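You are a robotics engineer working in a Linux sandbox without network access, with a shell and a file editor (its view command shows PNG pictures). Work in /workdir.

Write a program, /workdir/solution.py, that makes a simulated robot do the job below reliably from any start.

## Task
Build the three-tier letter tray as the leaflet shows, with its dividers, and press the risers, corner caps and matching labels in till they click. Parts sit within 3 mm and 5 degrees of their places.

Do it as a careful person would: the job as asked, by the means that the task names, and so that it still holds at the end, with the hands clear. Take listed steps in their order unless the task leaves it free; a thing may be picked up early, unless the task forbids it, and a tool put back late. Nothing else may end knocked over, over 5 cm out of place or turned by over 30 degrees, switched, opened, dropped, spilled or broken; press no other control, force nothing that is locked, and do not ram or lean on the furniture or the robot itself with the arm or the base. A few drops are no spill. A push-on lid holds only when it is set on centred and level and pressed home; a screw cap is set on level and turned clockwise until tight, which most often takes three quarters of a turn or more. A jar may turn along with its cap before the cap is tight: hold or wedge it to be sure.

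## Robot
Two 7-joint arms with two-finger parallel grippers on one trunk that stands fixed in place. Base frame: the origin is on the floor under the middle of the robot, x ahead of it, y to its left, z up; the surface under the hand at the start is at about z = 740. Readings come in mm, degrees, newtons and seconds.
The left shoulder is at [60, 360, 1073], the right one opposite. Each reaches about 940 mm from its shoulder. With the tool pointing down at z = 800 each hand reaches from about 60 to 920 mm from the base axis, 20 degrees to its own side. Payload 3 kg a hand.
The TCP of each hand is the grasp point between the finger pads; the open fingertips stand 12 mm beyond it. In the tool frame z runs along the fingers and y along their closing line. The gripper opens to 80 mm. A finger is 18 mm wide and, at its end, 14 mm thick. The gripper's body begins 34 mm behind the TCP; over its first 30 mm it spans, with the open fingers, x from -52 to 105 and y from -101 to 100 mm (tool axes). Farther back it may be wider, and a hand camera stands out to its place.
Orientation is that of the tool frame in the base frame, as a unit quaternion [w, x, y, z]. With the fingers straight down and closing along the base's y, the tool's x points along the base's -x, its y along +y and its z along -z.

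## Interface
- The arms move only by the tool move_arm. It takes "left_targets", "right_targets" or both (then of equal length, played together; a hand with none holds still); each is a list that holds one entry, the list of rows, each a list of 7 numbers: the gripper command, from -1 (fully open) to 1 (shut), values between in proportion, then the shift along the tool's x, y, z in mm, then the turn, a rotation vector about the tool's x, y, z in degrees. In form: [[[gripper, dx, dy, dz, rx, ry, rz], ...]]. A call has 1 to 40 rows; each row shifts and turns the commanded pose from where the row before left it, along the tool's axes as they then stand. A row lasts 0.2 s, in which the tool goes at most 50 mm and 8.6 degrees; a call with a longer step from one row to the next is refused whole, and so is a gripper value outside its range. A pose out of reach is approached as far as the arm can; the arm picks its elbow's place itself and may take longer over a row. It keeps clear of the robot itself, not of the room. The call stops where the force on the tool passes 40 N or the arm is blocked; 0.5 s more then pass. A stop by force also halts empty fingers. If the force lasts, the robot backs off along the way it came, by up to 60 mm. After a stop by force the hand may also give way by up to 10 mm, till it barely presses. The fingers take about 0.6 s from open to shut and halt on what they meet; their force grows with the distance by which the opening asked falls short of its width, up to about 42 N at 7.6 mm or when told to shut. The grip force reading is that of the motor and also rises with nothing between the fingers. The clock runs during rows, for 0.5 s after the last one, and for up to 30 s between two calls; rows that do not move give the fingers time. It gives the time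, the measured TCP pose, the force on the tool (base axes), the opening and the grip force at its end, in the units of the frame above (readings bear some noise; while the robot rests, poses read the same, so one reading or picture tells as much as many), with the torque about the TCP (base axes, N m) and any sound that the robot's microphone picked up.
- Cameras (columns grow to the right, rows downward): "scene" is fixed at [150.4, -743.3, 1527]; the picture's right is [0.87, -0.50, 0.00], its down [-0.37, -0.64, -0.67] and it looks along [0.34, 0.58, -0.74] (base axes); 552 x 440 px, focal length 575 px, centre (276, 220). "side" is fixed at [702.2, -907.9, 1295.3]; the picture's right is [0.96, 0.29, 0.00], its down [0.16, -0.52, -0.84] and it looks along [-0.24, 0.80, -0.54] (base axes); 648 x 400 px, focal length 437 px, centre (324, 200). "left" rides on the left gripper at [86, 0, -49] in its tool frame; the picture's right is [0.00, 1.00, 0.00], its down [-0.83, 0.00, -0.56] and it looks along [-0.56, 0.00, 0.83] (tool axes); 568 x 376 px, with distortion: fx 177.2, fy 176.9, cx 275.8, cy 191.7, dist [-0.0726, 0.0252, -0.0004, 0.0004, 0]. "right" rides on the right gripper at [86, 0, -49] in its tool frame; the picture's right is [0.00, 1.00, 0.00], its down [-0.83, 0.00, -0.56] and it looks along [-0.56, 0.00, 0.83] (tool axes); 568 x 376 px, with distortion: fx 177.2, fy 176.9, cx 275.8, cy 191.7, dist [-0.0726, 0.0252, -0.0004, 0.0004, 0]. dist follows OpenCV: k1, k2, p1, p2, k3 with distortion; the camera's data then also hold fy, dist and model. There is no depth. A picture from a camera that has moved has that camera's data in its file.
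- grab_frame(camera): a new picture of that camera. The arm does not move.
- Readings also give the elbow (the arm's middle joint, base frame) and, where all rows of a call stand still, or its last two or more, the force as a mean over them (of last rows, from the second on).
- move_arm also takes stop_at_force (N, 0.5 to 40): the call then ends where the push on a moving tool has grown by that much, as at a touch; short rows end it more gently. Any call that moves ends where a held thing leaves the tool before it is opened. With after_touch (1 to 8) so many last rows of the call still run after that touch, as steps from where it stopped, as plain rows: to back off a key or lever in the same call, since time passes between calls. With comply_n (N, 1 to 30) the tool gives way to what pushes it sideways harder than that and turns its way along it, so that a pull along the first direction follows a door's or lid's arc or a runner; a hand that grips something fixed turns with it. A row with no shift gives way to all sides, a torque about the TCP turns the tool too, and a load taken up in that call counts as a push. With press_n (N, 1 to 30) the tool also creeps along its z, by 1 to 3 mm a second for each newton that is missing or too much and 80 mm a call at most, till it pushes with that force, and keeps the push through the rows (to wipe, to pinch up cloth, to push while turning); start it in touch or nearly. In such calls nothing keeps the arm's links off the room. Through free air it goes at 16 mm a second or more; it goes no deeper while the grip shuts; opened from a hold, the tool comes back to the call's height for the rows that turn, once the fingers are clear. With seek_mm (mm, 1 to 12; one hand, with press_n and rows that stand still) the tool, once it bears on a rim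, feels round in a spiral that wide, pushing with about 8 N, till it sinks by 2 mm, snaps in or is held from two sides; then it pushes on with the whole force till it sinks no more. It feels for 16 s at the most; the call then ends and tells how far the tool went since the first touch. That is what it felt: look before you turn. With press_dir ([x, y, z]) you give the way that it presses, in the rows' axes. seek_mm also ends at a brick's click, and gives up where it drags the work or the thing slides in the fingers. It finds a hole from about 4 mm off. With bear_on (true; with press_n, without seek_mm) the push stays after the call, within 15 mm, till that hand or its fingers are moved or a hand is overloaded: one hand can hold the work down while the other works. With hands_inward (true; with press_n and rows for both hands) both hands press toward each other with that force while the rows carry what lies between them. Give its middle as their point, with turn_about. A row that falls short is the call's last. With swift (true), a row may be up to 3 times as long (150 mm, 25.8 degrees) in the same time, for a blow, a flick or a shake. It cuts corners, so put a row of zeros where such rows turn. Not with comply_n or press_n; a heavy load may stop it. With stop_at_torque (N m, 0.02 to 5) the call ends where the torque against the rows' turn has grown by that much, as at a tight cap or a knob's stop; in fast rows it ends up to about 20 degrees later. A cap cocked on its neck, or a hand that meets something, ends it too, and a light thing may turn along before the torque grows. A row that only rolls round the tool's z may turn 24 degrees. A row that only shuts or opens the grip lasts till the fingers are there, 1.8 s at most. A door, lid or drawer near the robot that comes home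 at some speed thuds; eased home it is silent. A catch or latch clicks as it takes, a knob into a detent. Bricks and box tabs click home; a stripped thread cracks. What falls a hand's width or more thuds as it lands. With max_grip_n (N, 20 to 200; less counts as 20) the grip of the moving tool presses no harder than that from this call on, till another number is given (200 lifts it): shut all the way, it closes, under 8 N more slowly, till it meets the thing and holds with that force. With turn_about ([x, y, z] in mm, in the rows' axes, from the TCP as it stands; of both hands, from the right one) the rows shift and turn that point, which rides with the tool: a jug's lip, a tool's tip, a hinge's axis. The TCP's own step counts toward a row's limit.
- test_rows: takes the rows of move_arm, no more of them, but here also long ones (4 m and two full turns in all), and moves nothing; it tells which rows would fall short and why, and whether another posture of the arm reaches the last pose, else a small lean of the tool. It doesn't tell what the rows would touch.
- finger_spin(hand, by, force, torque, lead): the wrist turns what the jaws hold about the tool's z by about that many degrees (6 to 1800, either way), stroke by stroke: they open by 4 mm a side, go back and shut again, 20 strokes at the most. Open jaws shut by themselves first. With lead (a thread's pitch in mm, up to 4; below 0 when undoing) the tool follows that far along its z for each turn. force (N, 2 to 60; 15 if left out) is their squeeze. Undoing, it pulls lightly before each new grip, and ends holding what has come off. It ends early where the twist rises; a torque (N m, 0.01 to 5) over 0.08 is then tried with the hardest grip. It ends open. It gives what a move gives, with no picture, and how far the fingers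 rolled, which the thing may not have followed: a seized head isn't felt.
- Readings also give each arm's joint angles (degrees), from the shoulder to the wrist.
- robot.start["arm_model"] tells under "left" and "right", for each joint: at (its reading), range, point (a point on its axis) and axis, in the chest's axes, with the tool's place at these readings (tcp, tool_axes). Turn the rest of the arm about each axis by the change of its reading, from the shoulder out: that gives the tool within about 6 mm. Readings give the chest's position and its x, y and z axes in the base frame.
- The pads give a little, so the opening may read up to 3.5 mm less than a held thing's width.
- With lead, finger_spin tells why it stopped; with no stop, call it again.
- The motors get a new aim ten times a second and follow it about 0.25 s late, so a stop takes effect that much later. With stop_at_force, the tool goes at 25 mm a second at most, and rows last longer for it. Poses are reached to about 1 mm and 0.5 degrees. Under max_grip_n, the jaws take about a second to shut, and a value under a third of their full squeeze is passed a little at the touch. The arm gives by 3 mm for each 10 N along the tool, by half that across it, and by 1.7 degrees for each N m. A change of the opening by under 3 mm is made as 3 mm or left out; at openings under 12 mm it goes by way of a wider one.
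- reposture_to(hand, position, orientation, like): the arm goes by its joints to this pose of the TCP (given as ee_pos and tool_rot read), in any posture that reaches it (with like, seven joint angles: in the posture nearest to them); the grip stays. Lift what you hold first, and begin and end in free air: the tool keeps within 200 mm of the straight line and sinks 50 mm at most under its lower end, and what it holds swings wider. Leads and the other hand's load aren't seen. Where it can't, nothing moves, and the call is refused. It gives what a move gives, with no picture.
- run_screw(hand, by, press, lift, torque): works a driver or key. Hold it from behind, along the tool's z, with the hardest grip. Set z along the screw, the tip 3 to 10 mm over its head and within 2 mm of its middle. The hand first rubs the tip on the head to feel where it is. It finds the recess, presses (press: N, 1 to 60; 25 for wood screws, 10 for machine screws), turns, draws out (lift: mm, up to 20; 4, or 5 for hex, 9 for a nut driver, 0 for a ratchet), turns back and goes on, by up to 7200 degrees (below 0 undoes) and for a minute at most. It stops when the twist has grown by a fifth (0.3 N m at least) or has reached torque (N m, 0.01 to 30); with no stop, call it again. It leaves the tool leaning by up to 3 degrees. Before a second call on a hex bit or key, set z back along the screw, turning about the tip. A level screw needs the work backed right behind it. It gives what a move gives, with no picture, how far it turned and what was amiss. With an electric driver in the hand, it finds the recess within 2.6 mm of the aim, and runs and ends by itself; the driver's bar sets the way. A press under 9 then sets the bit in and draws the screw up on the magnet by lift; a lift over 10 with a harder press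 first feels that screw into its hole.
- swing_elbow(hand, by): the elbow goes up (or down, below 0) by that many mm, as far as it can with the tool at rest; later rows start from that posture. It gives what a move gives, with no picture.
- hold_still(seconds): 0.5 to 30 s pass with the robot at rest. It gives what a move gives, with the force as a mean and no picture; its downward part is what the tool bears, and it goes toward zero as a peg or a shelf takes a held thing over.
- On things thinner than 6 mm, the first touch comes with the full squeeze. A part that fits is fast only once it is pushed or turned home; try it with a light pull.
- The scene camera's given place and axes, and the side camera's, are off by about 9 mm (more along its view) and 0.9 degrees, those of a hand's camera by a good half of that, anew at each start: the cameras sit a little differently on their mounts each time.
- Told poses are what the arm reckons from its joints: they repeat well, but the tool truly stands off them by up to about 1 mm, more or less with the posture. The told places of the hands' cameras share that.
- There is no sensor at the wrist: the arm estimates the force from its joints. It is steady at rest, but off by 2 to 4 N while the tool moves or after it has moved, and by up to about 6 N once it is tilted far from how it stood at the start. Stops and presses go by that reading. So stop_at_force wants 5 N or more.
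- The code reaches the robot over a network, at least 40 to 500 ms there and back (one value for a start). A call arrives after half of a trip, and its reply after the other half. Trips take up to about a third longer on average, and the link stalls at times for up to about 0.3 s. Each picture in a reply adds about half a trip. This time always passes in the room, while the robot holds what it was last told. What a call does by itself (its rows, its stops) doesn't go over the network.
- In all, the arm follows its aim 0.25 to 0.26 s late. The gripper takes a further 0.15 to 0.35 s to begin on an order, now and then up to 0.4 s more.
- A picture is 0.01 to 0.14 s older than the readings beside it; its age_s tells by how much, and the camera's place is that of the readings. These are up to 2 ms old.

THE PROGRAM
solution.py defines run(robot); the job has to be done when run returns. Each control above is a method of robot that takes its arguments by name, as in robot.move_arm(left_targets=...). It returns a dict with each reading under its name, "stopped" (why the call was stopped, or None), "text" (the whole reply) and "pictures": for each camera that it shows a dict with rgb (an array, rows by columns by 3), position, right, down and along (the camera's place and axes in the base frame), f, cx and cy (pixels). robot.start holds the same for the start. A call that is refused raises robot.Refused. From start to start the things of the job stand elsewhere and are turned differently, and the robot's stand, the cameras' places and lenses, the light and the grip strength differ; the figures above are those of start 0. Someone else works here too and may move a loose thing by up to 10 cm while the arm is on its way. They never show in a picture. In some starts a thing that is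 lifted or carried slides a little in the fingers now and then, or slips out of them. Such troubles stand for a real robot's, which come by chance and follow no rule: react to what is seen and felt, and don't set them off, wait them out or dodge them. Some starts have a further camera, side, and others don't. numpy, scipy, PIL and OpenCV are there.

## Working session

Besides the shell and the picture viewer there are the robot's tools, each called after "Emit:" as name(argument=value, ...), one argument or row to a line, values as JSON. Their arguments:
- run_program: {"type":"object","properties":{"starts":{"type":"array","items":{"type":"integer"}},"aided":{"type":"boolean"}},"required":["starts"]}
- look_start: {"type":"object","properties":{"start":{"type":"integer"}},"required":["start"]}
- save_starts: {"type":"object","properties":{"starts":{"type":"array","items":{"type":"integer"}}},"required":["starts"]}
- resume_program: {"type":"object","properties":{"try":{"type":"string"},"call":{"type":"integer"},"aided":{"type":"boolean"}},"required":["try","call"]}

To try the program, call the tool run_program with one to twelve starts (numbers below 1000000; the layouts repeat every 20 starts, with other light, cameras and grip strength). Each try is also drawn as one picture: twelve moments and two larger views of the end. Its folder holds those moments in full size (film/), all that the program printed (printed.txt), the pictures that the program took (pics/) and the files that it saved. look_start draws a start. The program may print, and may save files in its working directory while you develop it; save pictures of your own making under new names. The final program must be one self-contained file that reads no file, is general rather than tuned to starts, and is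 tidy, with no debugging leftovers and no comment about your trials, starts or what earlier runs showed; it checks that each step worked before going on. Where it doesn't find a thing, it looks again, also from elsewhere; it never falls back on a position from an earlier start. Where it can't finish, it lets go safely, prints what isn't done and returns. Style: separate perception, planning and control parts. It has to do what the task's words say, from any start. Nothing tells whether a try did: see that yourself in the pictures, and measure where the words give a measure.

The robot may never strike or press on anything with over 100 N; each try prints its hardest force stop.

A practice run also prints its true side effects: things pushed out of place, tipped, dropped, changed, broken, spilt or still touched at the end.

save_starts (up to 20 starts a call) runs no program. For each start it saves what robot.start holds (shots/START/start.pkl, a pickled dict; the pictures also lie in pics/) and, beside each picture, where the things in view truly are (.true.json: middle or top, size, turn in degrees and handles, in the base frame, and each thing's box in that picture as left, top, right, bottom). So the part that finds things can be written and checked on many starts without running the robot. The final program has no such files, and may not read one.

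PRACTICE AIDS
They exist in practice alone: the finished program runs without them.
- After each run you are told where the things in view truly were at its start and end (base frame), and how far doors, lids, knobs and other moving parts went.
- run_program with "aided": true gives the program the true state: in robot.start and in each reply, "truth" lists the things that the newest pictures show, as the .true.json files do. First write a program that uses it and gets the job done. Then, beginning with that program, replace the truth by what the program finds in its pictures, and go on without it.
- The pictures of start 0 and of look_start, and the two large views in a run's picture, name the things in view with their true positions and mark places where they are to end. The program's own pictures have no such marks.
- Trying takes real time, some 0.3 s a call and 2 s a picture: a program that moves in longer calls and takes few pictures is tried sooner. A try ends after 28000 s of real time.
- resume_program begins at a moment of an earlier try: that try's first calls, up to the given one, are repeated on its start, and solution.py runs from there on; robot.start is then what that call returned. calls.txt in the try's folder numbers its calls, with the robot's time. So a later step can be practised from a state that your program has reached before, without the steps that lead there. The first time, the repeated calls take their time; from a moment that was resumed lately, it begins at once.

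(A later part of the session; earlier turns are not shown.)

```bash
cd /workdir && cat src/30_scene.py
```

```text
TABLE_MIDDLE, TABLE_REACH = (520.0, 0.0), (250.0, 600.0)
FIXED = 0.02                                # how far the guess is off for what cannot be otherwise
STANDING = (5, 5, 0.05, 0.1, 0.1, 2)        # how far the guess for a thing that rests at a known height may be off
INVENTORY = {"teal tray": (TRAY, 1), "orange tray": (TRAY, 1), "cream tray": (RIBBED_TRAY, 1), "rack": (RACK, 2),
             "teal label": (LABEL, 1), "orange label": (LABEL, 1), "cream label": (LABEL, 1), "riser": (RISER, 8),
             "cap": (CAP, 4), "divider": (DIVIDER, 2), "leaflet": (LEAFLET, 1), "table edge": (TABLE_EDGE, 1)}
SMALL = (RISER, CAP, LABEL, DIVIDER)


class Scene:
    """What is known of the things on the table."""

    def __init__(self):
        self.things = []
        self.bare = []              # spots on the table where nothing unknown lies

    def add(self, name, local, parent=None):
        self.things.append(Thing(name, INVENTORY[name][0], local, parent))
        return self.things[-1]

    def all(self, name):
        return [thing for thing in self.things if thing.name.endswith(name)]

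    def __getitem__(self, name):
        return self.all(name)[0]

    def copy(self):
        other = Scene()
        other.things = [copy.copy(thing) for thing in self.things]
        for thing in other.things:
            if thing.parent in self.things:
                thing.parent = other.things[self.things.index(thing.parent)]
        return other

    def missing(self):
        return [name for name, (_, count) in INVENTORY.items() for _ in range(count - len(self.all(name)))]

    def spare(self, name):
        return [thing for thing in self.all(name) if not thing.fitted]

    def strays(self):
        """The small parts that are in no rack and no seat."""
        return [t for t in self.things if t.parent is None and t.shape in SMALL]

    def stack(self):
        """The trays that are in the letter tray, from the bottom up."""
        return [thing for thing in self.family(self["teal tray"]) if thing.shape in TRAYS]

    def family(self, thing):
        """A thing with all that stands in it."""
        return [thing] + [t for child in self.things if child.parent is thing for t in self.family(child)]

    def apart_from(self, *things):
        return [(t.shape, t.pose) for t in self.things if t not in things]

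    def over_table(self, point):
        return apply(inv(self["table edge"].pose), point)[0] > 0

    def floor_under(self, point, falling=None):
        """The height at which something that falls at this point comes to rest."""
        floors = [TABLE_Z]
        for thing in self.all("tray") + self.all("rack"):
            box = thing.shape.boxes[0]
            if thing is not falling and (np.abs(apply(inv(thing.pose), (*point[:2], TABLE_Z))[:2]) < box[:2, 1]).all():
                floors.append(thing.pose[2, 3] + box[2, 1])
        return max(floors)


def best_views(views, shape, where, count):
    """The views that show most of a shape from closest by."""
    points = apply(where, shape.skin[::1 + len(shape.skin) // 40])
    merits = [view.sees(points).mean() ** 2 / norm(view.camera[:3, 3] - points.mean(0)) for view in views]
    return [views[i] for i in np.argsort(merits)[::-1][:count] if merits[i] > 0]


def colour_at(views, points):
    return np.median(np.vstack([view.colours(points) for view in views]), axis=0)


def warmth(rgb):
    """How much redder than blue a colour is, on a log scale that brightness does not change."""
    return np.log((np.maximum(rgb[..., 0], 0) + 8) / (np.maximum(rgb[..., 2], 0) + 8))


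def colour_names(colours):
    """What some trays' or labels' colours are called. Where all three are there, they are told from each other."""
    redness = [np.log((max(rgb[0], 0) + 8) / (max(rgb[1], 0) + 8)) for rgb in colours]
    ranks = np.argsort(np.argsort(redness)) if len(colours) == 3 else np.searchsorted((-0.15, 0.25), redness)
    return [("teal", "cream", "orange")[rank] for rank in ranks]


def search_table(shape, z, turn, views, count):
    """Fits of a shape that stands anywhere on the table, each with its views, best first and no two alike."""
    guess = pose((*TABLE_MIDDLE, z))
    top = shape.edges.only(shape.edges.point[:, 2] > -1)
    found = []
    for place in sweep([(level_edges(top.moved(guess), 150), views)], guess, TABLE_REACH, turn, 5.0, count):
        near = best_views(views, shape, place, 3)
        if near:
            found.append((locate([(shape, SELF)], place, near, 10, 4, (5, 5, 1.5, 0.15, 0.15, 2)), near))
    found.sort(key=lambda entry: -entry[0].merit)
    return [(fit.pose, near) for i, (fit, near) in enumerate(found)
            if fit.score > 0.4 and all(norm(fit.pose[:2, 3] - f.pose[:2, 3]) > 170 for f, _ in found[:i])]


def find_trays(scene, views):
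    floor = [(x, y, TRAY_FLOOR) for x in (-40, 0, 40) for y in (-60, 0, 60)]
    found = search_table(TRAY, TABLE_Z, 180, views, 12)[:3]
    for (where, _), colour in zip(found, colour_names([colour_at(near, apply(where, floor)) for where, near in found])):
        if not scene.all(colour + " tray"):
            scene.add(colour + " tray", levelled(where, TABLE_Z + TEAL_FEET * (colour == "teal")))


def find_racks(scene, views):
    """Add the two blocks that are darker than the table beyond their ends."""
    top = [(x, y, 0) for x in range(-150, 151, 20) for y in (-8, 8)]
    beyond = [(x, y, -RACK_SIZE[2]) for x in (-195, -180, 180, 195) for y in (-30, 0, 30)]
    for where, near in search_table(RACK, TABLE_Z + RACK_SIZE[2], 90, views, 12):
        dark = colour_at(near, apply(where, top)).sum() < 0.8 * colour_at(near, apply(where, beyond)).sum()
        apart = all(norm(thing.pose[:2, 3] - where[:2, 3]) > 120 for thing in scene.things)
        if dark and apart and len(scene.all("rack")) < 2:
            scene.add("rack", levelled(where, TABLE_Z + RACK_SIZE[2]))


def agreement(views, group, others=()):
    """The share of a group's visible edges that the views confirm."""
    matches = [match_group(view, group, others, 2) for view in views]
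    return sum(m.agreeing for m in matches) / max(sum(m.share.sum() for m in matches), 5.0)


def stands_at(scene, shape, where, views, least=0.42):
    """Whether the views show a part of this shape in just this place. Seen edge on, an empty slot looks like a plate."""
    eyes = apply(inv(where), [view.camera[:3, 3] for view in views])
    oblique = [view for view, eye in zip(views, eyes) if shape in (RISER, CAP) or abs(eye[1]) > 0.15 * norm(eye)]
    return any(Fit([(shape, SELF)], where, [view], (1.5, 1.5, 1, 0.5, 0.5, 0.5), FINE,
                   [(t.shape, t.pose) for t in scene.all("rack") + scene.all("tray")]).merit > least
               for view in best_views(oblique or views, shape, where, 2))


def rack_seats(row):
    """What a rack with its holes in this row has seats for, and where."""
    return ([(RISER if x < 50 else CAP, pose((x, row, 0))) for x in RACK_HOLES]
            + [(DIVIDER, pose((RACK_DIVIDER, -row, -RACK_DEPTH)))]
            + [(LABEL, pose((x, -row, -RACK_DEPTH))) for x in RACK_LABELS])


def empty_seats(scene, rack):
    return [(shape, seat) for shape, seat in rack_seats(rack.row)
            if all(norm(t.local[:3, 3] - seat[:3, 3]) > 10 for t in scene.family(rack)[1:])]


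def find_rack_contents(scene, views):
    """Tell which way round the racks stand, and which of their seats hold a riser, a divider or a label."""
    labels = []
    for rack in scene.all("rack"):
        near = best_views(views, RACK, rack.pose, 4)
        ways = itertools.product((rack.pose, rack.pose @ pose(yaw=180)), (-RACK_ROW, RACK_ROW))
        rack.pose, rack.row = max(ways, key=lambda way: agreement(
            near, [(shape, way[0] @ seat) for shape, seat in rack_seats(way[1]) if shape is not CAP], [(RACK, way[0])]))
        for shape, seat in rack_seats(rack.row):
            if shape is LABEL and stands_at(scene, shape, rack.pose @ seat, near):
                labels.append((label_colour(rack.pose @ seat, best_views(near, shape, rack.pose @ seat, 3)), seat, rack))
            elif shape in (RISER, DIVIDER) and stands_at(scene, shape, rack.pose @ seat, near):
                scene.add("riser" if shape is RISER else "divider", seat, rack)
    for name, (_, seat, rack) in zip(colour_names([colour for colour, _, _ in labels]), labels):
        scene.add(name + " label", seat, rack)


def find_leaflet(scene, views):
    middle = np.mean([rack.pose[:2, 3] for rack in scene.all("rack")], axis=0)
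    guess = pose((middle[0] + 260, middle[1], TABLE_Z)) @ twist([0, 0, 0, 0, LEAFLET_LEAN, 0])
    near = blind_to_known(scene, best_views(views, LEAFLET, guess, 6))
    low = LEAFLET.edges.point[:, 2] < 2
    sides = LEAFLET.edges.only(np.flatnonzero(~low)[::3])
    fits = [Fit([(LEAFLET, SELF)], place @ pose(shift), near, (10, 10, 1, 0.1, 1, 2), COARSE)
            for place in sweep([(LEAFLET.edges.only(low).moved(guess), near)], guess, (110, 240), 35, 4.0, 8)
            for shift in best_shifts([(view, sides.moved(place), place) for view in near], (0, 200, 0), 3.0, 2)]
    best = max(fits, key=lambda fit: fit.merit)
    if best.score > 0.6:
        scene.add("leaflet", best.pose)


def find_table_edge(scene, views):
    guess = pose((260, 0, TABLE_Z))
    edges = level_edges(TABLE_EDGE.edges.moved(guess), 100)
    scene.add("table edge", sweep([(edges, [view]) for view in views], guess, (80, 1), 3, 3.0, 1)[0])


def masked_mean(values, mask, radii, cell):
    """The mean of the unmasked values in a ring about each cell, and the share of the ring that is unmasked."""
    reach = int(radii[1] / cell)
    distance = cell * np.hypot(*np.mgrid[-reach:reach + 1, -reach:reach + 1])
    ring = ((distance >= radii[0]) & (distance <= radii[1])).astype(np.float32)
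    share, total = (cv2.filter2D(a.astype(np.float32), -1, ring / ring.sum()) for a in (mask, values * mask))
    return total / np.maximum(share, 1e-3), share


def brown_spots(scene, views, middle, reach, count, cell=2.0):
    """Places that the views show as a small spot of warmer colour than what is around it, clearest first."""
    blockers = [(t.shape, t.pose, 2.0) for t in scene.things if t.shape not in (RACK, RISER, CAP)]
    xs, ys = (np.arange(m - r, m + r + 1, cell) for m, r in zip(middle, np.broadcast_to(reach, 2)))
    grid = np.stack(np.meshgrid(xs, ys, middle[2:], indexing="ij"), -1)[:, :, 0]
    total, weight = np.zeros(grid.shape[:2]), np.full(grid.shape[:2], 0.02)
    for view in views:
        eye = view.camera[:3, 3]
        distance = norm(grid - eye)
        seen = distance < 480
        behind = grid + (grid - eye) * 10 / (eye[2] - grid[..., 2:])
        seen[seen] = view.sees(behind[seen], blockers, hand_margin=3)
        warm = np.minimum(warmth(view.sample(view.project(grid))), 1.2)
        inner, inner_share = masked_mean(warm, seen, (0, 6.5), cell)
        outer, outer_share = masked_mean(warm, seen, (14, 20), cell)
        trust = (inner_share > 0.7) * (outer_share > 0.3) * (250 / distance) ** 4
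        total += trust * (inner - outer)
        weight += trust
    contrast = total / weight
    peaks = highest_peaks(contrast * (contrast == maximum_filter(contrast, int(16 / cell))), count)
    return [grid[tuple(peak)] for peak in peaks if contrast[tuple(peak)] > 0.35 and scene.over_table(grid[tuple(peak)])
            and all(norm(cap.middle - grid[tuple(peak)]) > 18 for cap in scene.all("cap"))]


def refit(scene, thing, views, reach=8.0, support=0):
    """Whether a thing, with all that stands in it, is near its known pose. If so, that pose is brought up to date."""
    family, frame = scene.family(thing), pose(thing.pose[:3, 3])
    members = [(t.shape, inv(frame) @ t.pose) for t in family]
    if thing.shape is RACK:
        members += [(HOLE, inv(frame) @ thing.pose @ seat) for shape, seat in empty_seats(scene, thing)
                    if shape in (RISER, CAP)]
    fit = locate(members, frame, views, reach, 3.0, STANDING, scene.apart_from(*family))
    found = fit.score > 0.5 and fit.support > support
    if found:
        thing.root.pose = levelled(fit.pose, frame[2, 3]) @ inv(frame) @ thing.root.pose
    return found


def turn_if_reversed(scene, tray, view):
    """Whether a tray that stands by itself shows better with its pocket at the other end. If so, it is turned."""
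    if tray.shape not in TRAYS or scene.family(tray.root) != [tray]:
        return False
    ways = (tray.pose, tray.pose @ pose(yaw=180))
    scores = [Fit([(tray.shape, SELF)], way, [view], STANDING, FINE, scene.apart_from(tray)).score for way in ways]
    is_reversed = bool(scores[1] > scores[0] + 0.03)
    tray.pose = ways[is_reversed]
    return is_reversed


def find_moved(scene, thing, views):
    """Whether a tray or a rack is found within a hand's length of its known pose."""
    root, start = thing.root, thing.root.pose
    on_root = inv(start) @ thing.pose
    edges = level_edges(thing.shape.edges.moved(thing.pose), 150)
    for place in sweep([(edges, views)], thing.pose, 130, 90 if thing.shape in TRAYS else 45, 4.0, 6):
        root.pose = place @ inv(on_root)
        if refit(scene, thing, views, support=150):
            return True
    root.pose = start
    return False


def calibrate_on(scene, views):
    """Refine a camera's mount from the trays and racks that several of its views show."""
    things = scene.all("tray") + scene.all("rack")
    heights = [thing.pose[2, 3] for thing in things]
    sightings = [(thing, [view for view in views if norm(view.camera[:3, 3] - thing.pose[:3, 3]) < 450
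                          and view.sees(apply(thing.pose, thing.shape.skin[::20])).mean() > 0.6]) for thing in things]
    mount = calibrate(views, [sighting for sighting in sightings if len(sighting[1]) > 1])
    for thing, z in zip(things, heights):
        thing.pose = levelled(thing.pose, z)
    return mount


def between_pads(shape, held):
    local = apply(held, shape.skin)
    return ((np.abs(local[:, :2]) < (PAD_X + 2, 30)).all(1) & (local[:, 2] < PAD_TIP)).any()


def fit_in_hand(part, guess, view, others, play):
    """Fit a held part near a guess, which may be off by play: mm across and along the sight, and degrees."""
    x, _, z = apply(inv(view.tool) @ guess, part.shape.middle) - view.mount[:3, 3]
    frame = view.tool @ pitched(np.degrees(np.arctan2(x, z)))
    frame[:3, 3] = part.parent.pose[:3, 3]
    fit = Fit([(part.shape, inv(frame) @ guess)], frame, [view], play, FINE, others)
    return fit, fit.pose @ inv(frame) @ guess


def at_likely_distance(part, where, view):
    """One view hardly tells how far off a small part is: it has stayed near where it was, or has slid straight down."""
    if part.shape not in (RISER, CAP, LABEL):
        return where
    pinched = (inv(part.local) @ PINCH)[:3, 3]
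    moved = apply(where, pinched) - apply(part.pose, pinched)
    sight = apply(where, part.shape.middle) - view.camera[:3, 3]
    weights = np.array([1, 1, 0.05 if norm(np.cross(moved, sight)) > 1.5 * norm(sight) else 1])
< truncated 74 characters >(weights * sight)))


def refit_held(scene, part, view):
    """Whether a part shows in the fingers, and where. The pads leave it free to slide down and to turn between them."""
    others = scene.apart_from(part)
    aside, sag = (0.2, 3.0) if part.shape in TRAYS else (FIXED, FIXED)
    best, where = fit_in_hand(part, part.pose, view, others, (
        1, aside, 1 if part.shape is DIVIDER else 2, sag, 0.3 if part.shape in (CAP, LABEL) else 1.5, aside))
    to_beat = 1.15 * best.merit
    plumb = view.tool @ pitched(np.degrees(np.arctan2(-view.tool[2, 0], -view.tool[2, 2])))
    for turn in (0, -6, 6, -12, 12, -20, 20, -30, 30, -42, 42, -55, 55):
        if best.score > (0.8 if abs(turn) < 30 else 0.55):
            break
        slid = shifted(view.tool, 18 * plumb[:3, 2]) @ PINCH @ pitched(turn) @ inv(PINCH) @ part.local
        edges = visible_edges(view, [(part.shape, slid)], ())
        edges = edges.only(slice(None, None, 1 + len(edges.point) // 80))
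        for shift in best_shifts([(view, edges, plumb)], (3, 0, 22), 1.0, 2 if turn else 4):
            guess = shifted(slid, plumb[:3, :3] @ shift)
            if between_pads(part.shape, inv(view.tool) @ guess):
                fit, found = fit_in_hand(part, guess, view, others, (1, aside, 1, sag, 2 if turn else 0.5, aside))
                merit = fit.merit * (0.9 - abs(turn) / 250 if turn else 1)
                if merit > to_beat:
                    best, where, to_beat = fit, found, merit
    if best.score > 0.4:
        part.pose = at_likely_distance(part, where, view)
    return best.score > 0.4


def seems_upside_down(scene, riser, view):
    """Whether a held riser shows better with its long pin where the short one was thought to be."""
    scores = [fit_in_hand(riser, way, view, scene.apart_from(riser), np.ones(6))[0].score
              for way in (riser.pose, end_for_end(RISER, riser.pose))]
    return scores[1] > scores[0]


class BrownPatch:
    """The part of a picture round a cap, split into what is brown and what is not."""

    ZOOM, HALF = 3, 36
    HULLS = [np.vstack([Edges.ring((0, 0, z), r - 0.2, step=r / 4).point for z, r in profile])
             for profile in (CAP.profile[1:4], CAP.profile[4:-1])]

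    def __init__(self, view, near, others):
        self.view, self.corner = view, view.project(near) - self.HALF
        steps = np.arange(2 * self.HALF * self.ZOOM) / self.ZOOM
        pixels = self.corner + np.stack(np.meshgrid(steps, steps), -1)
        colours = cv2.GaussianBlur(view.sample(pixels), (0, 0), 1.5)
        coarse = pixels[1::self.ZOOM, 1::self.ZOOM]
        at_cap, beyond = (view.on_level(coarse.reshape(-1, 2), z) for z in (near[2], near[2] - 8))
        open_to_view = (view.sees(at_cap, [(s, p, 0.5) for s, p in others]) & (norm(at_cap - near) < 24)
                        & view.sees(beyond, [(s, p, 1.5) for s, p in others if s not in (RACK, RISER, LEAFLET)]))
        self.valid = np.kron(open_to_view.reshape(coarse.shape[:2]), np.ones((self.ZOOM, self.ZOOM), bool))
        warm = warmth(colours)
        plain, brown = np.percentile(warm[self.valid], (35, 95)) if self.valid.any() else (0, 0)
        self.brown = self.valid & (warm > plain + max(0.25, 0.6 * (brown - plain)))

    def overlap(self, where):
        """How many cells are both brown and covered by a cap at this pose, and how many are either."""
        drawn = np.zeros(self.brown.shape, np.uint8)
        for hull in self.HULLS:
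            pixels = (self.view.project(apply(where, hull)) - self.corner) * self.ZOOM
            cv2.fillConvexPoly(drawn, cv2.convexHull(np.rint(16 * pixels).astype(np.int32)), 1, shift=4)
        drawn = (drawn > 0) & self.valid
        return np.count_nonzero(drawn & self.brown), np.count_nonzero(drawn | self.brown)


def fit_cap(scene, cap, views):
    """How well the views show a stray cap near its known place, by its colour and its edges, and how it rests.

    If it is sure how the cap rests, it can only have rolled, and most likely it has not.
    """
    near, others = np.r_[cap.middle[:2], scene.floor_under(cap.middle) + 10], scene.apart_from(cap)
    patches = [BrownPatch(view, near, others) for view in views]
    seen = [p.view.on_level(p.corner + np.argwhere(p.brown)[:, ::-1] / p.ZOOM, near[2]) for p in patches]
    middle = np.median(np.vstack(seen + [near[None]]), axis=0)[:2]

    def placed(values, rest):
        return shifted(pose(yaw=6 * values[2]) @ rest, (*values[:2], 0))

    def misfit(values, rest):
        both, either = np.sum([patch.overlap(placed(values, rest)) for patch in patches], axis=0)
        return 1 - both / max(either, 500)

    def refined(start, rest):
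        rolls = 10 < tilt_of(rest) < 170
        found = minimize(misfit, start, (rest,), "Nelder-Mead", options=dict(
            initial_simplex=start + np.r_[np.zeros((1, 3)), 2 * np.eye(3)], xatol=0.1, fatol=0.002))
        where = placed(found.x * (1, 1, rolls), rest)
        frame = pose(apply(where, CAP.middle))
        fit = Fit([(CAP, inv(frame) @ where)], frame, views, (1, 1, 0.1, 0.1, 0.1, 8 if rolls else 0.1), FINE, others)
        return (1 - found.fun + fit.score) / 2, fit.pose @ inv(frame) @ where

    results = []
    if cap.sure:
        merit, where = refined(np.r_[cap.middle[:2], 0], shifted(cap.pose, (*-cap.middle[:2], 0)))
        results.append((merit + 0.1, where))
    for tilt in CAP_RESTS:
        if not cap.sure or abs(tilt - tilt_of(cap.pose)) < 10:
            rest = resting(CAP, pitched(tilt), (-3 * np.sin(np.radians(tilt)), 0), scene.floor_under(middle))
            starts = [np.r_[middle, turn / 6] for turn in (range(0, 360, 20) if tilt % 180 else [0])]
            results += [refined(start, rest) for start in sorted(starts, key=lambda values: misfit(values, rest))[:5]]
    return best_of(results)


def find_caps(scene, views):
    """Add the caps: those in the racks' holes, and strays that want a closer look."""
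    for spot in brown_spots(scene, views, (*TABLE_MIDDLE, TABLE_Z + 19), (280, 560), 4):
        holes = [(seat, rack) for rack in scene.all("rack") for shape, seat in empty_seats(scene, rack)
                 if shape is CAP and norm((rack.pose @ seat)[:2, 3] - spot[:2]) < 7]
        scene.add("cap", *(holes[0] if holes else [pose((*spot[:2], TABLE_Z + CAP_PIN))])).sure = bool(holes)


def blind_to_known(scene, views, *but):
    """The views with all that is known left out of them, down to the empty holes and slots of the racks."""
    seats = [(HOLE, rack.pose @ seat) if shape in (RISER, CAP) else (shape, rack.pose @ at_height(seat, -shape.high[2]))
             for rack in scene.all("rack") for shape, seat in empty_seats(scene, rack)]
    return [view.without(scene.apart_from(*but) + seats) for view in views]


def fallen_turns(shape, cell):
    """How a fallen riser, label or divider may be turned: on a face, or on an edge and against something."""
    def angles(first, last, lever):
        return np.linspace(first, last, 1 + int(np.ceil(np.radians(last - first) * lever / (1.6 * cell))))

    if shape is RISER:
        tilts, lever = [pitched(angle) for angle in angles(0, 180, 25)], 25
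    else:
        lever, flat = shape.high[0], twist([0, 0, 0, 90, 0, 0])
        tilts = [twist([0, 0, 0, angle, 0, 0]) for angle in angles(0, 90, shape.middle[2])]
        tilts += [pitched(angle) @ flat for angle in angles(0, 90 if shape is LABEL else 30, lever)[1:]]
    return [pose(yaw=yaw) @ tilt for tilt in tilts for yaw in angles(0, 360, lever)[1:]]


def squared(shape, where):
    """A pose turned the shortest way till the shape would rest on a face, on an end or on its round side."""
    axis = where[:3, np.abs(where[2, :3]).argmax()]
    if shape is RISER and abs(where[2, 2]) < 0.7:
        axis = UP - where[2, 2] * where[:3, 2]
    return nudged(where, [0, 0, 0, *Rotation.align_vectors([UP], [axis * np.sign(axis[2])])[0].as_rotvec(degrees=True)])


def fit_freely(scene, part, views, guess, reaches=(4, 3, 2, 2, 1.5, 1.5)):
    """How well the views show a fallen part near a guess, and its pose. It rests squarely or else leans on something."""
    shape, others = TOPPLED_TRAY if part.shape in TRAYS else part.shape, scene.apart_from(part)

    def fitted(where, spread, leans):
        frame = pose(apply(where, shape.middle))
        fit = Fit([(shape, inv(frame) @ where)], frame, views, spread, reaches, others)
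        where = fit.pose @ inv(frame) @ where
        whole = sum(Match(view, own_edges(view, shape, where), 1.5).share.sum() for view in views)
        gap = min(other.distance(apply(inv(place) @ where, shape.skin)) for other, place in others)
        odd = min(gap, lowest(shape, where) - TABLE_Z) < -3.5 or leans and gap > 4
        merit = (1.3 * fit.score - 0.3) * np.sqrt(fit.support / max(fit.score, 0.01) / whole)
        return merit * scene.over_table(frame[:3, 3]) * (0.6 if odd else 0.85 if leans else 1), where

    results = [fitted(guess, (4, 4, 3, 6, 6, 6), True)]
    for start in (guess, results[0][1]):
        middle, square = apply(start, shape.middle), squared(shape, start)
        floor = scene.floor_under(middle, part)
        if norm(difference(square, start)) < 15:
            merit, where = fitted(resting(shape, square, middle[:2], floor), (3, 3, 0.5, 0.1, 0.1, 5), False)
            results.append((merit, raised(where, floor - lowest(shape, where))))
    return best_of(results)


def best_of(results):
    return max(results, key=lambda result: result[0])


def fit_fallen(scene, part, views):
    """How well close views show a stray riser, label or divider near its known place, and its pose."""
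    shape, blanked = part.shape, blind_to_known(scene, views, part)
    floor, cell = scene.floor_under(part.middle), 3.0 if shape is DIVIDER else 2.0
    heights = (TABLE_Z, TABLE_Z + 14) if floor < TABLE_Z + 20 else (floor, floor + 4)
    guesses = tumble(shape, fallen_turns(shape, cell), blanked, part.middle, 30, heights, cell, 6)
    merit, where = best_of(fit_freely(scene, part, blanked, guess) for guess in guesses)
    ways = [fit_freely(scene, part, blanked, way) for way in (where, end_for_end(shape, where))]
    if shape is LABEL:
        merit, where = max(ways, key=lambda way: way[0] * lettering(way[1], views))
        return merit * (colour_names([label_colour(where, views)])[0] in part.name), where
    likely = UP if shape is DIVIDER else 0.1 * part.handled * part.pose[:3, 2]
    merit, where = max(ways, key=lambda way: way[0] + way[1][:3, 2] @ likely)
    return merit, where @ pose(yaw=np.degrees(np.arctan2(-where[2, 1], -where[2, 0])) * (shape is RISER))


def lettering(where, views):
    """How much a label's brightness varies along the line where its lettering is if it is this way up."""
    total = 0
    for view in views:
        face = LABEL_SIZE[1] / 2 * np.sign(apply(inv(where), view.camera[:3, 3])[1])
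        lines = apply(where, [[(x, face, z) for x in np.arange(-16, 16.1, 0.7)] for z in (16, 18, 20)])
        total += np.log(np.maximum(view.sample(view.project(lines)).sum(2), 1)).std(1).mean()
    return total


def label_colour(where, views):
    """The colour of that bare side of a label which is uppermost."""
    _, y, z = where[2, :3]
    bare = (0, LABEL_SIZE[2] * (z > 0)) if abs(z) > abs(y) else (LABEL_SIZE[1] / 2 * np.sign(y), 5)
    return colour_at(views, apply(where, [(x, *bare) for x in range(-20, 21, 5)]))


def find_loose_tray(scene, tray, views):
    """Whether a tray that is not in the stack is found near its known place. It may lie aslant or lean on other things."""
    blanked, slopes = blind_to_known(scene, views, tray), range(-96, 97, 8)
    turns = [twist([0, 0, 0, x, y, 0]) @ pose(yaw=yaw_of(tray.pose) + yaw)
             for x, y, yaw in itertools.product(slopes, slopes, range(-42, 43, 7)) if np.hypot(x, y) < 100]
    guesses = []
    for rough in tumble(TOPPLED_TRAY, turns, blanked, tray.middle, 140, (TABLE_Z, TABLE_Z + 100), 8.0, 4):
        turns = [nudged(rough, [0, 0, 0, *turn]) for turn in itertools.product((-6, -3, 0, 3, 6), repeat=3)]
        guesses += tumble(TOPPLED_TRAY, turns, blanked, apply(rough, tray.shape.middle), 15,
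                          lowest(tray.shape, rough) + np.array([-20, 20]), 3.0, 1)
    last, tray.pose = tray.pose, levelled(tray.pose, TABLE_Z)
    if find_moved(scene, tray, views):
        guesses.append(tray.pose)
    _, where = best_of(fit_freely(scene, tray, blanked, guess, COARSE) for guess in guesses)
    merit, where = fit_freely(scene, tray, blanked, where)
    tray.pose = where if merit > 0.3 else last
    return merit > 0.3


def sits_level(scene, tray, view):
    """Whether a tray has come down on all four of its risers."""
    fit = Fit([(tray.shape, SELF)], tray.pose, [view], (2, 2, 4, 3, 3, 1), COARSE, scene.apart_from(tray))
    corners = [(*corner, TRAY_HEIGHT) for corner in CORNERS]
    return fit.score > 0.5 and (apply(fit.pose, corners) - apply(tray.pose, corners))[:, 2].max() < 4


def likely_places(scene, part, views):
    """Poses near which the views suggest that a lost part lies, likeliest first. Most do not go far."""
    stands = [t for t in scene.all("rack") + scene.all("tray") if scene.floor_under(t.middle) > TABLE_Z + 8]
    areas = {round(scene.floor_under(t.middle)): (t.middle[:2] if t.shape in TRAYS else TABLE_MIDDLE,
                                                  130 if t.shape in TRAYS else (250, 300)) for t in stands}
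    areas[TABLE_Z + 2] = (TABLE_MIDDLE, (280, 580))
    if part.shape is CAP:
        return [pose(spot) for floor, (middle, reach) in sorted(areas.items(), reverse=True)
                for spot in brown_spots(scene, views, (*middle, floor + 15), reach, 8)
                if abs(scene.floor_under(spot) - floor) < 5]
    blanked, found = blind_to_known(scene, views, part), []
    for floor, (middle, reach) in areas.items():
        for guess in tumble(part.shape, fallen_turns(part.shape, 4.0), blanked, middle, reach, (floor, floor), 4.0, 12):
            near = best_views(blanked, part.shape, guess, 3)
            if near and abs(scene.floor_under(apply(guess, part.shape.middle)) - floor) < 15:
                found.append(fit_freely(scene, part, near, guess, FINE))
    found.sort(key=lambda result: -result[0] - 0.15 * (norm((result[1] - part.pose)[:2, 3]) < 90))
    middles = [apply(where, part.shape.middle) for _, where in found]
    return [where for i, (_, where) in enumerate(found) if all(norm(middles[i] - m) > 35 for m in middles[:i])]


def bare_spots(scene, views):
    """Places on the table where the views show nothing but known things."""
    xs, ys = np.arange(310.0, 641, 5), np.arange(-520.0, 521, 5)
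    busy = np.max([view.edge_grid(xs, ys, TABLE_Z).max(0) for view in blind_to_known(scene, views)], axis=0)
    busy = cv2.blur((busy > 128).astype(np.float32), (15, 15))
    return [np.array([xs[i], ys[j]]) for i in range(6, len(xs) - 6, 4) for j in range(6, len(ys) - 6, 4)
            if busy[i, j] < 0.15]
```

```bash
cd /workdir && cat src/60_job.py; cat dbg.py
```

```text
# ============================================================================= job

ATTEMPTS, MOST_BUMPS = 12, 4
# How far each part goes down from first touching its seat, and how hard it is pressed till it clicks.
SINKS = {RISER: RISER_PIN, CAP: CAP_PIN, LABEL: POCKET_TOP - POCKET_FLOOR, DIVIDER: TRAY_HEIGHT - SLOT_FLOOR,
         TRAY: RISER_TOP - RISER_BODY, RIBBED_TRAY: RISER_TOP - RISER_BODY}
PRESSES = {RISER: (21, 25, 29), CAP: (12, 18, 24), LABEL: (18, 23, 28)}
# Where to try next, along the tool's x and y, when a part lands beside its hole.
PECKS = [(0, 0), (0, 0), (0.7, 0), (-0.7, 0), (0, 0.6), (0, -0.6), (1.4, 0), (-1.4, 0),
         (0.7, 0.8), (-0.7, -0.8), (0.7, -0.8), (-0.7, 0.8), (2.3, 0), (-2.3, 0)]


class Job:
    def __init__(self, robot):
        self.scene = Scene()
        self.body = Body(robot, self.scene)
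        self.lookout = Lookout(self.body)
        self.steps = list(STEPS)
        self.visits = []            # (side, tool) wherever a hand has set out to take or leave something for this step
        self.stack_home = None      # where the stack stood before it was slid aside

    # ------------------------------------------------------------ taking and letting go

    def tries(self, side, tool):
        return sum(side == other and norm(difference(tool, there)) < 10 for other, there in self.visits)

    def choose(self, part, plans):
        """The first of the plans that the arms can follow; those that have failed before come last."""
        def tries(plan):
            return self.tries(plan.side, part.pose @ plan.hold.tool)

        for arm in self.body.arms.values():
            self.body.stand_aside(arm)
        return next((plan for plan in fresh_first(itertools.islice(plans, 15), tries) if self.body.can_do(part, plan)), None)

    def close_on(self, arm, part, hold):
        """Shut the jaws on a part, which they centre and square between them."""
        arm.grip(0)
        if abs(arm.opening - hold.width) > hold.slack:
            arm.grip(hold.opening)
            part.sure = False
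            raise Trouble(f"the fingers missed the {part.name}")
        off = untwist(inv(arm.tool) @ part.pose @ hold.tool)
        part.attach(arm, twist(off * (1, 0, 1, 0, 1, 0)) @ inv(hold.tool))
        arm.hold, arm.level = hold, hold.tool if hold.from_top else arm.tool

    def steady(self, arm, cap):
        """Stop a cap that spins on the spot by pinching it for a moment."""
        head = apply(cap.pose, (0, 0, 5))
        pinch = tool_pose((*head[:2], self.scene.floor_under(head) + 3 + FINGER_TIP), heading(arm.tool))
        if np.isfinite(Obstacles(self.scene.apart_from(cap)).cost(arm.side, pinch, 34)):
            arm.asked_opening, cap.sure = 34, False
            arm.move(raised(pinch, 25))
            arm.settle_at(pinch, 1.0)
            for opening in (0, 22, 34):
                arm.grip(opening)
            arm.move(raised(pinch, 25), step=8.0)

    def reach_for(self, part, plan):
        """Bring the open fingers round a part as planned; give that arm."""
        arm, planned = self.body.arms[plan.side], part.pose @ plan.hold.tool
        arm.asked_opening = plan.hold.opening
        self.visits.append((arm.side, planned))
        self.body.travel(arm, short_of(planned, 60 if part.shape in TRAYS else 25))
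        if not self.lookout.confirm(arm, part):
            raise Trouble(f"the {part.name} is not where it was")
        moved = difference(part.pose @ plan.hold.tool, planned)
        if part.shape is CAP and norm(moved[3:]) > 15:
            self.steady(arm, part)
        if norm(moved[:3]) > 10 or norm(moved[3:]) > 15:
            raise Trouble(f"the {part.name} has moved")
        arm.settle_at(part.pose @ plan.hold.tool, 0.5)
        return arm

    def pick(self, part, plan):
        arm = self.reach_for(part, plan)
        if part.shape in (LABEL, DIVIDER) and not plan.hold.from_top and arm.touch(4):
            arm.ease_off(0.2)
        self.close_on(arm, part, plan.hold)
        arm.move(raised(arm.tool, 12), step=4.0)
        return arm

    def hand_over(self, giver, part, plan):
        """Turn a part up and pass it to the other hand; give that arm."""
        taker = self.body.arms[OPPOSITE[giver.side]]
        self.body.travel(giver, plan.goal @ inv(part.local))
        view = giver.look()
        if not refit_held(self.scene, part, view):
            raise Trouble(f"the {part.name} is awry in the fingers")
        if part.shape is RISER and seems_upside_down(self.scene, part, view):
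            part.pose = end_for_end(RISER, part.pose)
            raise Trouble("the riser is the wrong way up")
        taker.asked_opening = plan.second.opening
        grasp = part.pose @ plan.second.tool
        self.body.travel(taker, backed_off(grasp, 150))
        taker.move(backed_off(grasp, 20), step=20.0)
        view = taker.look()
        fit, where = fit_in_hand(part, part.pose, view, [(fingers(round(giver.opening)), giver.tool)], (1, 1, 1, 1, 1, 1))
        if fit.score > 0.5:
            part.pose = at_likely_distance(part, where, view)
        grasp = part.pose @ plan.second.tool
        taker.move(backed_off(grasp, 2), step=4.0, stop_at_force=10)
        for distance in (1, 0):
            taker.move(backed_off(grasp, distance))
        self.close_on(taker, part, plan.second)
        giver.grip(plan.hold.opening)
        giver.move(backed_off(giver.tool, 30), step=5.0)
        self.body.stand_aside(giver)
        return taker

    def let_go(self, arm):
        arm.grip(arm.hold.opening)
        arm.move(short_of(arm.tool, 30), step=8.0)

    def set_down(self, arm, part, goal):
        self.visits.append((arm.side, goal @ inv(part.local)))
        self.body.travel(arm, raised(goal @ inv(part.local), 15))
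        if arm.touch(25):
            arm.ease_off()
        part.attach(None)
        part.sure, part.handled = False, True
        self.let_go(arm)
        if part.shape in SMALL:
            self.lookout.inspect(part)

    # ------------------------------------------------------------ seating

    def look_at_seat(self, arm, part, tray, seat, height):
        """Hold a part over its seat and see where both are."""
        for _ in range(3):
            tool = raised(tray.pose @ seat, height) @ inv(part.local)
            if part.shape in TRAYS:                 # aside, or it would hide the risers
                tool = tool @ pose((0, 55 * np.sign(part.local[1, 3]), 0))
            elif part.shape is DIVIDER:             # aside, or its end would merge with the wall
                tool = shifted(tool, 16 * pose(yaw=heading(tool))[:3, 0])
            elif part.shape is LABEL:               # aside, or its edges would merge with the pocket's
                tool = shifted(tool, -10 * tray.pose[:3, 1])
            self.body.travel(arm, tool)
            view, before = arm.look(), part.local
            by_ends = part.shape is LABEL and arm.hold.width > LABEL_SIZE[2]      # then it tips without showing how far
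            if not refit_held(self.scene, part, view) or by_ends and mismatch(LABEL, before, part.local) > 1.3:
                raise Trouble(f"the {part.name} is awry in the fingers")
            if refit(self.scene, tray, [view], reach=5):
                if turn_if_reversed(self.scene, tray, view):
                    raise Trouble(f"the {tray.name} stands the other way round")
                return
            self.lookout.relocate(tray)
            self.body.free(arm.side)
        raise Trouble(f"the {tray.name} does not show under the {part.name}")

    def insert(self, arm, part, tray, seat):
        """Bring the held part into a seat of a tray and press it home."""
        held = arm.hold._replace(tool=inv(part.local))
        _, where = best_seating(self.body.obstacles(arm), arm.side, part.shape, held, tray.pose @ seat)
        if where is None:
            raise Trouble(f"there is no way to seat the {part.name}")
        seat, sink = inv(tray.pose) @ where, SINKS[part.shape]

        def tool_at(height):
            return raised(tray.pose @ seat, height) @ inv(part.local)

        for count, peck in enumerate(PECKS):
            self.look_at_seat(arm, part, tray, seat, sink + (15 if count else 32))
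            arm.move(tool_at(sink + 14))
            aside = pose(yaw=heading(arm.tool))[:3, :2] @ peck * (3 if part.shape in TRAYS else 1)
            arm.settle_at(shifted(tool_at(sink + 1), aside), 0.25)
            if self.push_home(arm, part, tray.pose @ seat, 12 if count < 6 else 17):
                break
            arm.move(raised(arm.tool, (tool_at(sink + 12) - arm.tool)[2, 3]), step=5.0)
        else:
            raise Trouble(f"the {part.name} does not find its seat")
        part.attach(tray, seat)
        part.fitted = True
        self.let_go(arm)
        view = arm.look()
        refit(self.scene, tray, [view])
        if part.shape in TRAYS:
            part.fitted = sits_level(self.scene, part, view)
        elif part.shape is DIVIDER:
            part.fitted = stands_at(self.scene, DIVIDER, part.pose, [view], 0.33) and self.press_ends(arm, part)
        if not part.fitted:
            part.attach(None)
            part.sure = False
            raise Trouble(f"the {part.name} does not sit in its place")

    def press_ends(self, arm, divider):
        """Press both ends of a divider down with the fingertips; give whether both are then at their height."""
        arm.grip(0)
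        errors = []
        for along in (-55, 55):
            on_top = tool_pose(apply(divider.pose, (along, 0, DIVIDER_SIZE[2] + FINGER_TIP)), heading(arm.tool))
            arm.move(at_height(arm.tool, on_top[2, 3] + 24), raised(on_top, 24), step=20.0)
            if arm.touch(30):
                arm.press(10)
            errors.append((arm.tool - on_top)[2, 3])
        arm.move(raised(arm.tool, 30))
        return max(np.abs(errors)) < 3.5

    def push_home(self, arm, part, seat, force):
        """Lower a part that is just over its seat; give whether it went home. Only a part that has sunk is pressed hard."""
        def height():
            return (part.pose - seat)[2, 3]

        arm.clicked, sink = False, SINKS[part.shape]
        if not arm.touch(sink + 7):
            raise Trouble(f"the {part.name} met nothing where its seat should be")
        if part.shape is DIVIDER and height() > 12:       # one end is caught, and a push would only tip it
            return False
        if part.shape not in PRESSES:
            for _ in range(4):
                before = height()
                arm.press(8)
                if height() < 3 or height() > before - 1.5:
                    break
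            return height() < 6
        if height() > 3 and not arm.clicked:
            arm.press(force)
        for force in PRESSES[part.shape]:
            if -2.5 < height() < 3.5 and not arm.clicked:
                arm.press(force)
        if height() < 2 and not arm.clicked and part.shape is not LABEL:
            if refit_held(self.scene, part, arm.look()) and height() < 2:
                if part.shape is RISER:             # only its long pin goes in so easily
                    part.pose = end_for_end(RISER, part.pose)
                raise Trouble(f"the {part.name} goes down without a click")
            return False
        error = height() - (sink - 1.0)
        if height() > 3.5 and abs(error) > 0.7 and not arm.clicked:
            # It rests on the rim, which tells how far from the camera it really is.
            sight = part.pose[:3, 3] - (arm.tool @ arm.mount)[:3, 3]
            part.pose = shifted(part.pose, -np.clip(error, -4, 4) * sight / min(sight[2], -50))
        return arm.clicked

    # ------------------------------------------------------------ the steps

    def shift(self, part, urgent):
        """Move a part to where there is more room; give whether it could be taken at all."""
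        plan = self.choose(part, shifting_plans(self.scene, part, self.steps, urgent))
        if plan:
            self.set_down(self.pick(part, plan), part, plan.goal)
            self.lookout.catch_up(self.steps)
        return plan is not None

    def slide_stack(self, shifts):
        """Slide the stack by its top tray, by the first of these shifts that can be made; give whether one could."""
        base, top = self.scene.stack()[0], self.scene.stack()[-1]
        for shift in shifts:
            way = sliding_way(self.scene, shift)
            plan = way and self.choose(top, sliding_plans(self.scene, shift))
            if plan:
                break
        else:
            return False
        arm = self.reach_for(top, plan)
        arm.grip(0)
        arm.hold, start, top.sure = plan.hold, arm.tool, False
        try:
            arm.move(*(shifted(start, stop) for stop in way), step=4.0, stop_at_force=15)
        finally:
            base.pose = shifted(base.pose, (arm.tool - start)[:3, 3] * (1, 1, 0))
            self.let_go(arm)
        top.sure = refit(self.scene, top, [arm.look()])
        self.lookout.catch_up(self.steps)
        return True

    def dislodge(self, part, urgent):
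        """Move a part to where there is more room. If the stack hems it in, that is slid aside first."""
        if not self.shift(part, urgent) and urgent:
            self.stack_home = self.scene["teal tray"].middle if self.stack_home is None else self.stack_home
            if self.slide_stack(freeing_shifts(self.scene, part)[:4]):
                self.shift(part, urgent)

    def slide_stack_back(self):
        """Bring the stack back to where it stood, once no stray is left there."""
        home = self.stack_home
        if home is not None and all(norm((part.middle - home)[:2]) > 200 for part in self.scene.strays()):
            shift, self.stack_home = home - self.scene["teal tray"].middle, None
            self.slide_stack([share * shift for share in (1, 0.8, 0.5) if share * norm(shift) > 8])

    def make_room(self):
        """Move the parts that cannot be taken to their seats from where they are, now or when the stack has grown."""
        for part in list(self.scene.things):
            wanted = not part.fitted and any(step.name == part.name for step in self.steps)
            if wanted and part.shape in SMALL and (part.shape is not RISER or part.parent is None):
                if not any(seating_plans(*foreseen(self.scene, part, self.steps))):
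                    self.dislodge(part, urgent=part.parent is None)

    def fetch(self, seat):
        """Take up a part for the next step; give the arm that holds it ready, and the part."""
        parts = taking_order(self.scene, self.steps)
        for part in parts:
            plan = self.choose(part, seating_plans(self.scene, part, seat))
            if plan:
                arm = self.pick(part, plan)
                return (self.hand_over(arm, part, plan) if plan.second else arm), part
        self.dislodge(parts[0], urgent=True)
        raise Trouble(f"no {parts[0].name} could be taken from where it was")

    def clear_hands(self):
        """Bring both hands out of the way, and set down what they still hold."""
        self.body.check_loads()
        for arm in self.lookout.free_arms():
            self.body.stand_aside(arm)
        for arm in self.body.arms.values():
            part = self.body.load(arm)
            if part:
                turned, hold = arm.level @ part.local, arm.hold._replace(tool=inv(part.local))
                places = itertools.islice(resting_places(self.scene, part, turned), 80)
                _, goal = best_setting_down(self.body.obstacles(arm), arm.side, hold,
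                                            (place for place in places if not self.tries(arm.side, place @ hold.tool)))
                if goal is None:
                    self.body.stand_aside(arm)
                    goal = resting(part.shape, part.pose, part.middle[:2], self.scene.floor_under(part.middle))
                self.set_down(arm, part, goal)
                self.body.stand_aside(arm)

    def do(self, step):
        tray, self.visits = self.scene[step.tray], []
        for _ in range(ATTEMPTS):
            try:
                self.clear_hands()
                self.lookout.catch_up(self.steps)
                self.make_room()
                self.slide_stack_back()
                arm, part = self.fetch(tray.pose @ step.seat)
                return self.insert(arm, part, tray, step.seat)
            except Trouble as trouble:
                print(f"{step.name}: {trouble}")
                if self.body.bumps > MOST_BUMPS:
                    break
        raise Lost(f"the {step.name} could not be fitted")

    def build(self):
        self.lookout.survey()
        while self.steps:
            self.do(self.steps[0])
            self.steps.pop(0)


def run(robot):
    job = Job(robot)
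    try:
        job.build()
    except (Trouble, Lost) as trouble:
        print(f"Not finished, because {trouble}. Left to fit:", ", ".join(step.name for step in job.steps))
    for _ in range(4):
        with contextlib.suppress(Trouble, Lost):
            job.clear_hands()
from lib import *
import pickle
from mont import mont
np.set_printoptions(precision=2,suppress=True,linewidth=170)
def load(f): return pickle.load(open(f,'rb'))
def draw(view,matches,sc=3,crop=None):
    im=cv2.resize(np.ascontiguousarray(view.image.astype(np.uint8)[:,:,::-1]),None,fx=sc,fy=sc,interpolation=cv2.INTER_CUBIC)
    for m in matches:
        for p,o,c in zip(m.pixel,m.offset,m.contrast):
            cv2.circle(im,tuple(np.round(((p+.5)*sc-.5)*16).astype(int)),14,(0,255,0) if abs(o)<.7 and c>6 else (255,0,255),-1,cv2.LINE_AA,4)
    if crop=='auto':
        p=np.vstack([m.pixel for m in matches]);lo=np.maximum(p.min(0)-10,0);hi=p.max(0)+10;crop=(*lo.astype(int),*hi.astype(int))
    if crop: im=im[int(crop[1]*sc):int(crop[3]*sc),int(crop[0]*sc):int(crop[2]*sc)]
    return im
def V(r):
    if 'tool' in r: return View(r['pic'],r['tool'][:3,3],r['open'],r['mount'])
    v=View(r['pic'],(0,0,0),r['open'],r['mount']); o=np.array(r['offset']); al=NOMINAL_MOUNT[:3,2]*(-o[2]/0.8268)
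    v.tool[:3,3]=np.array(r['pic']['position'])-(o-al*(-1,1,-1))-v.tool[:3,:3]@(NOMINAL_MOUNT[:3,3]+al); return v
def crop_at(v,p,r=30,sc=4,matches=()):
    px=v.project(np.array(p,float)).astype(int); x0,y0=np.clip(px-r,0,(568-2*r,376-2*r))
    return draw(v,matches,sc,(x0,y0,x0+2*r,y0+2*r))
def scene_of(L):
    sc=Scene()
    for n,p,par,row in L: t=sc.add(n,p); t.row=row
    for t,(n,p,par,row) in zip(sc.things,L):
        if par is not None: t.attach(sc.things[par])
    if not sc.all('table edge') and sc.all('rack'): sc.add('table edge',pose((240 if sc['rack'].middle[0]<480 else 290,0,740)))
    return sc
def state_scene(f):
    st=load(f); scene=Scene()
    for n, local, par, row, fitted, sure in st['things']:
        t = scene.add(n, local); t.row, t.fitted, t.sure = row, fitted, sure
    for t, e in zip(scene.things, st['things']): t.parent = None if e[2] is None else scene.things[e[2]]
    if not scene.all('table edge'): scene.add('table edge',pose((240 if scene['rack'].middle[0]<480 else 290,0,740)))
    scene.bare = st['bare']; return scene, STEPS[len(STEPS) - st['steps']:]
```

```bash
cd /workdir && grep -n -i "divider\|PINCH\|^PAD\|SLOT" src/10_geometry.py src/40_planning.py | head -50; sed -n 1,110p src/10_geometry.py
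```

```text
src/10_geometry.py:255:SLOT_YS, SLOT_FLOOR, RIB_TOP = (-30.1, 39.9), 3.8, 27.0
src/10_geometry.py:258:LABEL_SIZE, DIVIDER_SIZE = (48.0, 5.0, 28.0), (155.0, 3.0, 38.0)
src/10_geometry.py:260:RACK_HOLES, RACK_LABELS, RACK_DIVIDER = (-125.0, -75.0, -25.0, 25.0, 75.0, 125.0), (-128.0, -49.0), 78.0
src/10_geometry.py:278:        for y, side in itertools.product(SLOT_YS * ribbed, (-1, 1)):
src/10_geometry.py:299:    """A label or divider standing on its lower edge, with its length along x. panel is drawn on both faces."""
src/10_geometry.py:326:PAD_X, PAD_TOP, PAD_TIP, PAD_THICKNESS, FINGER_TIP = 9.64, -4.5, 9.7, 9.2, 12.0
src/10_geometry.py:327:PINCH = pose((0, 0, 4))         # what a part turns about between the pads
src/10_geometry.py:363:DIVIDER = plate_shape(DIVIDER_SIZE)
src/10_geometry.py:372:    """The pose of a riser, label or divider that fills the same space the other way up."""
src/40_planning.py:23:         *tier("cream", "cap"), *(Step("divider", "cream tray", pose((0, y, SLOT_FLOOR))) for y in SLOT_YS)]
src/40_planning.py:178:    """Ways to pinch a stray from above however it lies, good only for moving it. The jaws turn it as they shut."""
src/40_planning.py:214:    DIVIDER: (holds(2.3, 24, ALONG, LEANS) + holds(2.3, 24, ALONG, (0,), [(-25, 0), (25, 0)], cost=2)
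src/40_planning.py:217:SYMMETRY = {RISER: ALL_ROUND, CAP: ALL_ROUND, LABEL: ALONG, DIVIDER: ALONG, TRAY: (0,), RIBBED_TRAY: (0,)}

# ======================================================================== geometry

UP = np.array([0.0, 0.0, 1.0])
SELF = np.eye(4)
TABLE_Z = 740.0


def pose(xyz=(0, 0, 0), yaw=0.0):
    c, s = np.cos(np.radians(yaw)), np.sin(np.radians(yaw))
    return np.array([[c, -s, 0, xyz[0]], [s, c, 0, xyz[1]], [0, 0, 1, xyz[2]], [0, 0, 0, 1]])


def pitched(angle):
    return twist([0, 0, 0, 0, angle, 0])


def twist(vector):
    """The pose with this shift (first three) and rotation vector (last three)."""
    matrix = np.eye(4)
    matrix[:3, :3] = Rotation.from_rotvec(np.asarray(vector[3:6], float), degrees=True).as_matrix()
    matrix[:3, 3] = vector[:3]
    return matrix


def untwist(matrix):
    return np.r_[matrix[:3, 3], Rotation.from_matrix(matrix[:3, :3]).as_rotvec(degrees=True)]


def inv(matrix):
    result = np.eye(4)
    result[:3, :3] = matrix[:3, :3].T
    result[:3, 3] = -matrix[:3, :3].T @ matrix[:3, 3]
    return result


def apply(matrix, points):
    return np.asarray(points, float) @ matrix[:3, :3].T + matrix[:3, 3]


def shifted(matrix, offset):
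    return pose(offset) @ matrix


def raised(matrix, height):
    return shifted(matrix, height * UP)


def nudged(matrix, vector):
    """Shift a pose and turn it about its own origin, both in the outer axes."""
    result = matrix.copy()
    result[:3, :3] = twist(vector)[:3, :3] @ matrix[:3, :3]
    result[:3, 3] += vector[:3]
    return result


def difference(a, b):
    """The vector that nudges pose b onto pose a."""
    turn = Rotation.from_matrix(a[:3, :3] @ b[:3, :3].T).as_rotvec(degrees=True)
    return np.r_[a[:3, 3] - b[:3, 3], turn]


def wrap(angle):
    return (angle + 180.0) % 360.0 - 180.0


def yaw_of(matrix):
    return np.degrees(np.arctan2(matrix[1, 0], matrix[0, 0]))


def at_height(matrix, z):
    return raised(matrix, z - matrix[2, 3])


def tilt_of(matrix):
    return np.degrees(np.arccos(np.clip(matrix[2, 2], -1, 1)))


def levelled(matrix, z):
    return pose((*matrix[:2, 3], z), yaw_of(matrix))


def tool_pose(xyz, yaw=0.0, pitch=0.0):
    """A tool that points down. At yaw 0 its camera is on the robot's side; pitch raises the camera."""
    return pose(xyz, yaw) @ pitched(pitch + 180)


def heading(tool):
    """The yaw that a tool would have if it were tipped straight down."""
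    return np.degrees(np.arctan2(-tool[1, 0] - tool[0, 1], tool[1, 1] - tool[0, 0]))


def lean(tool):
    """The rotation vector by which a tool is tipped from pointing straight down."""
    axis = np.array([tool[1, 2], -tool[0, 2], 0.0])
    return axis / (norm(axis) + 1e-9) * np.degrees(np.arctan2(norm(axis), -tool[2, 2]))


def norm(vectors):
    return np.linalg.norm(vectors, axis=-1)


class Edges:
    """Sample points on edges, with their tangents.

    dark points to the side known to be darker (or is zero), twin leads to a close parallel
    edge (or is zero), and weight says how far the edge is to be trusted.
    """

    FIELDS = ("point", "tangent", "dark", "twin", "weight")
```

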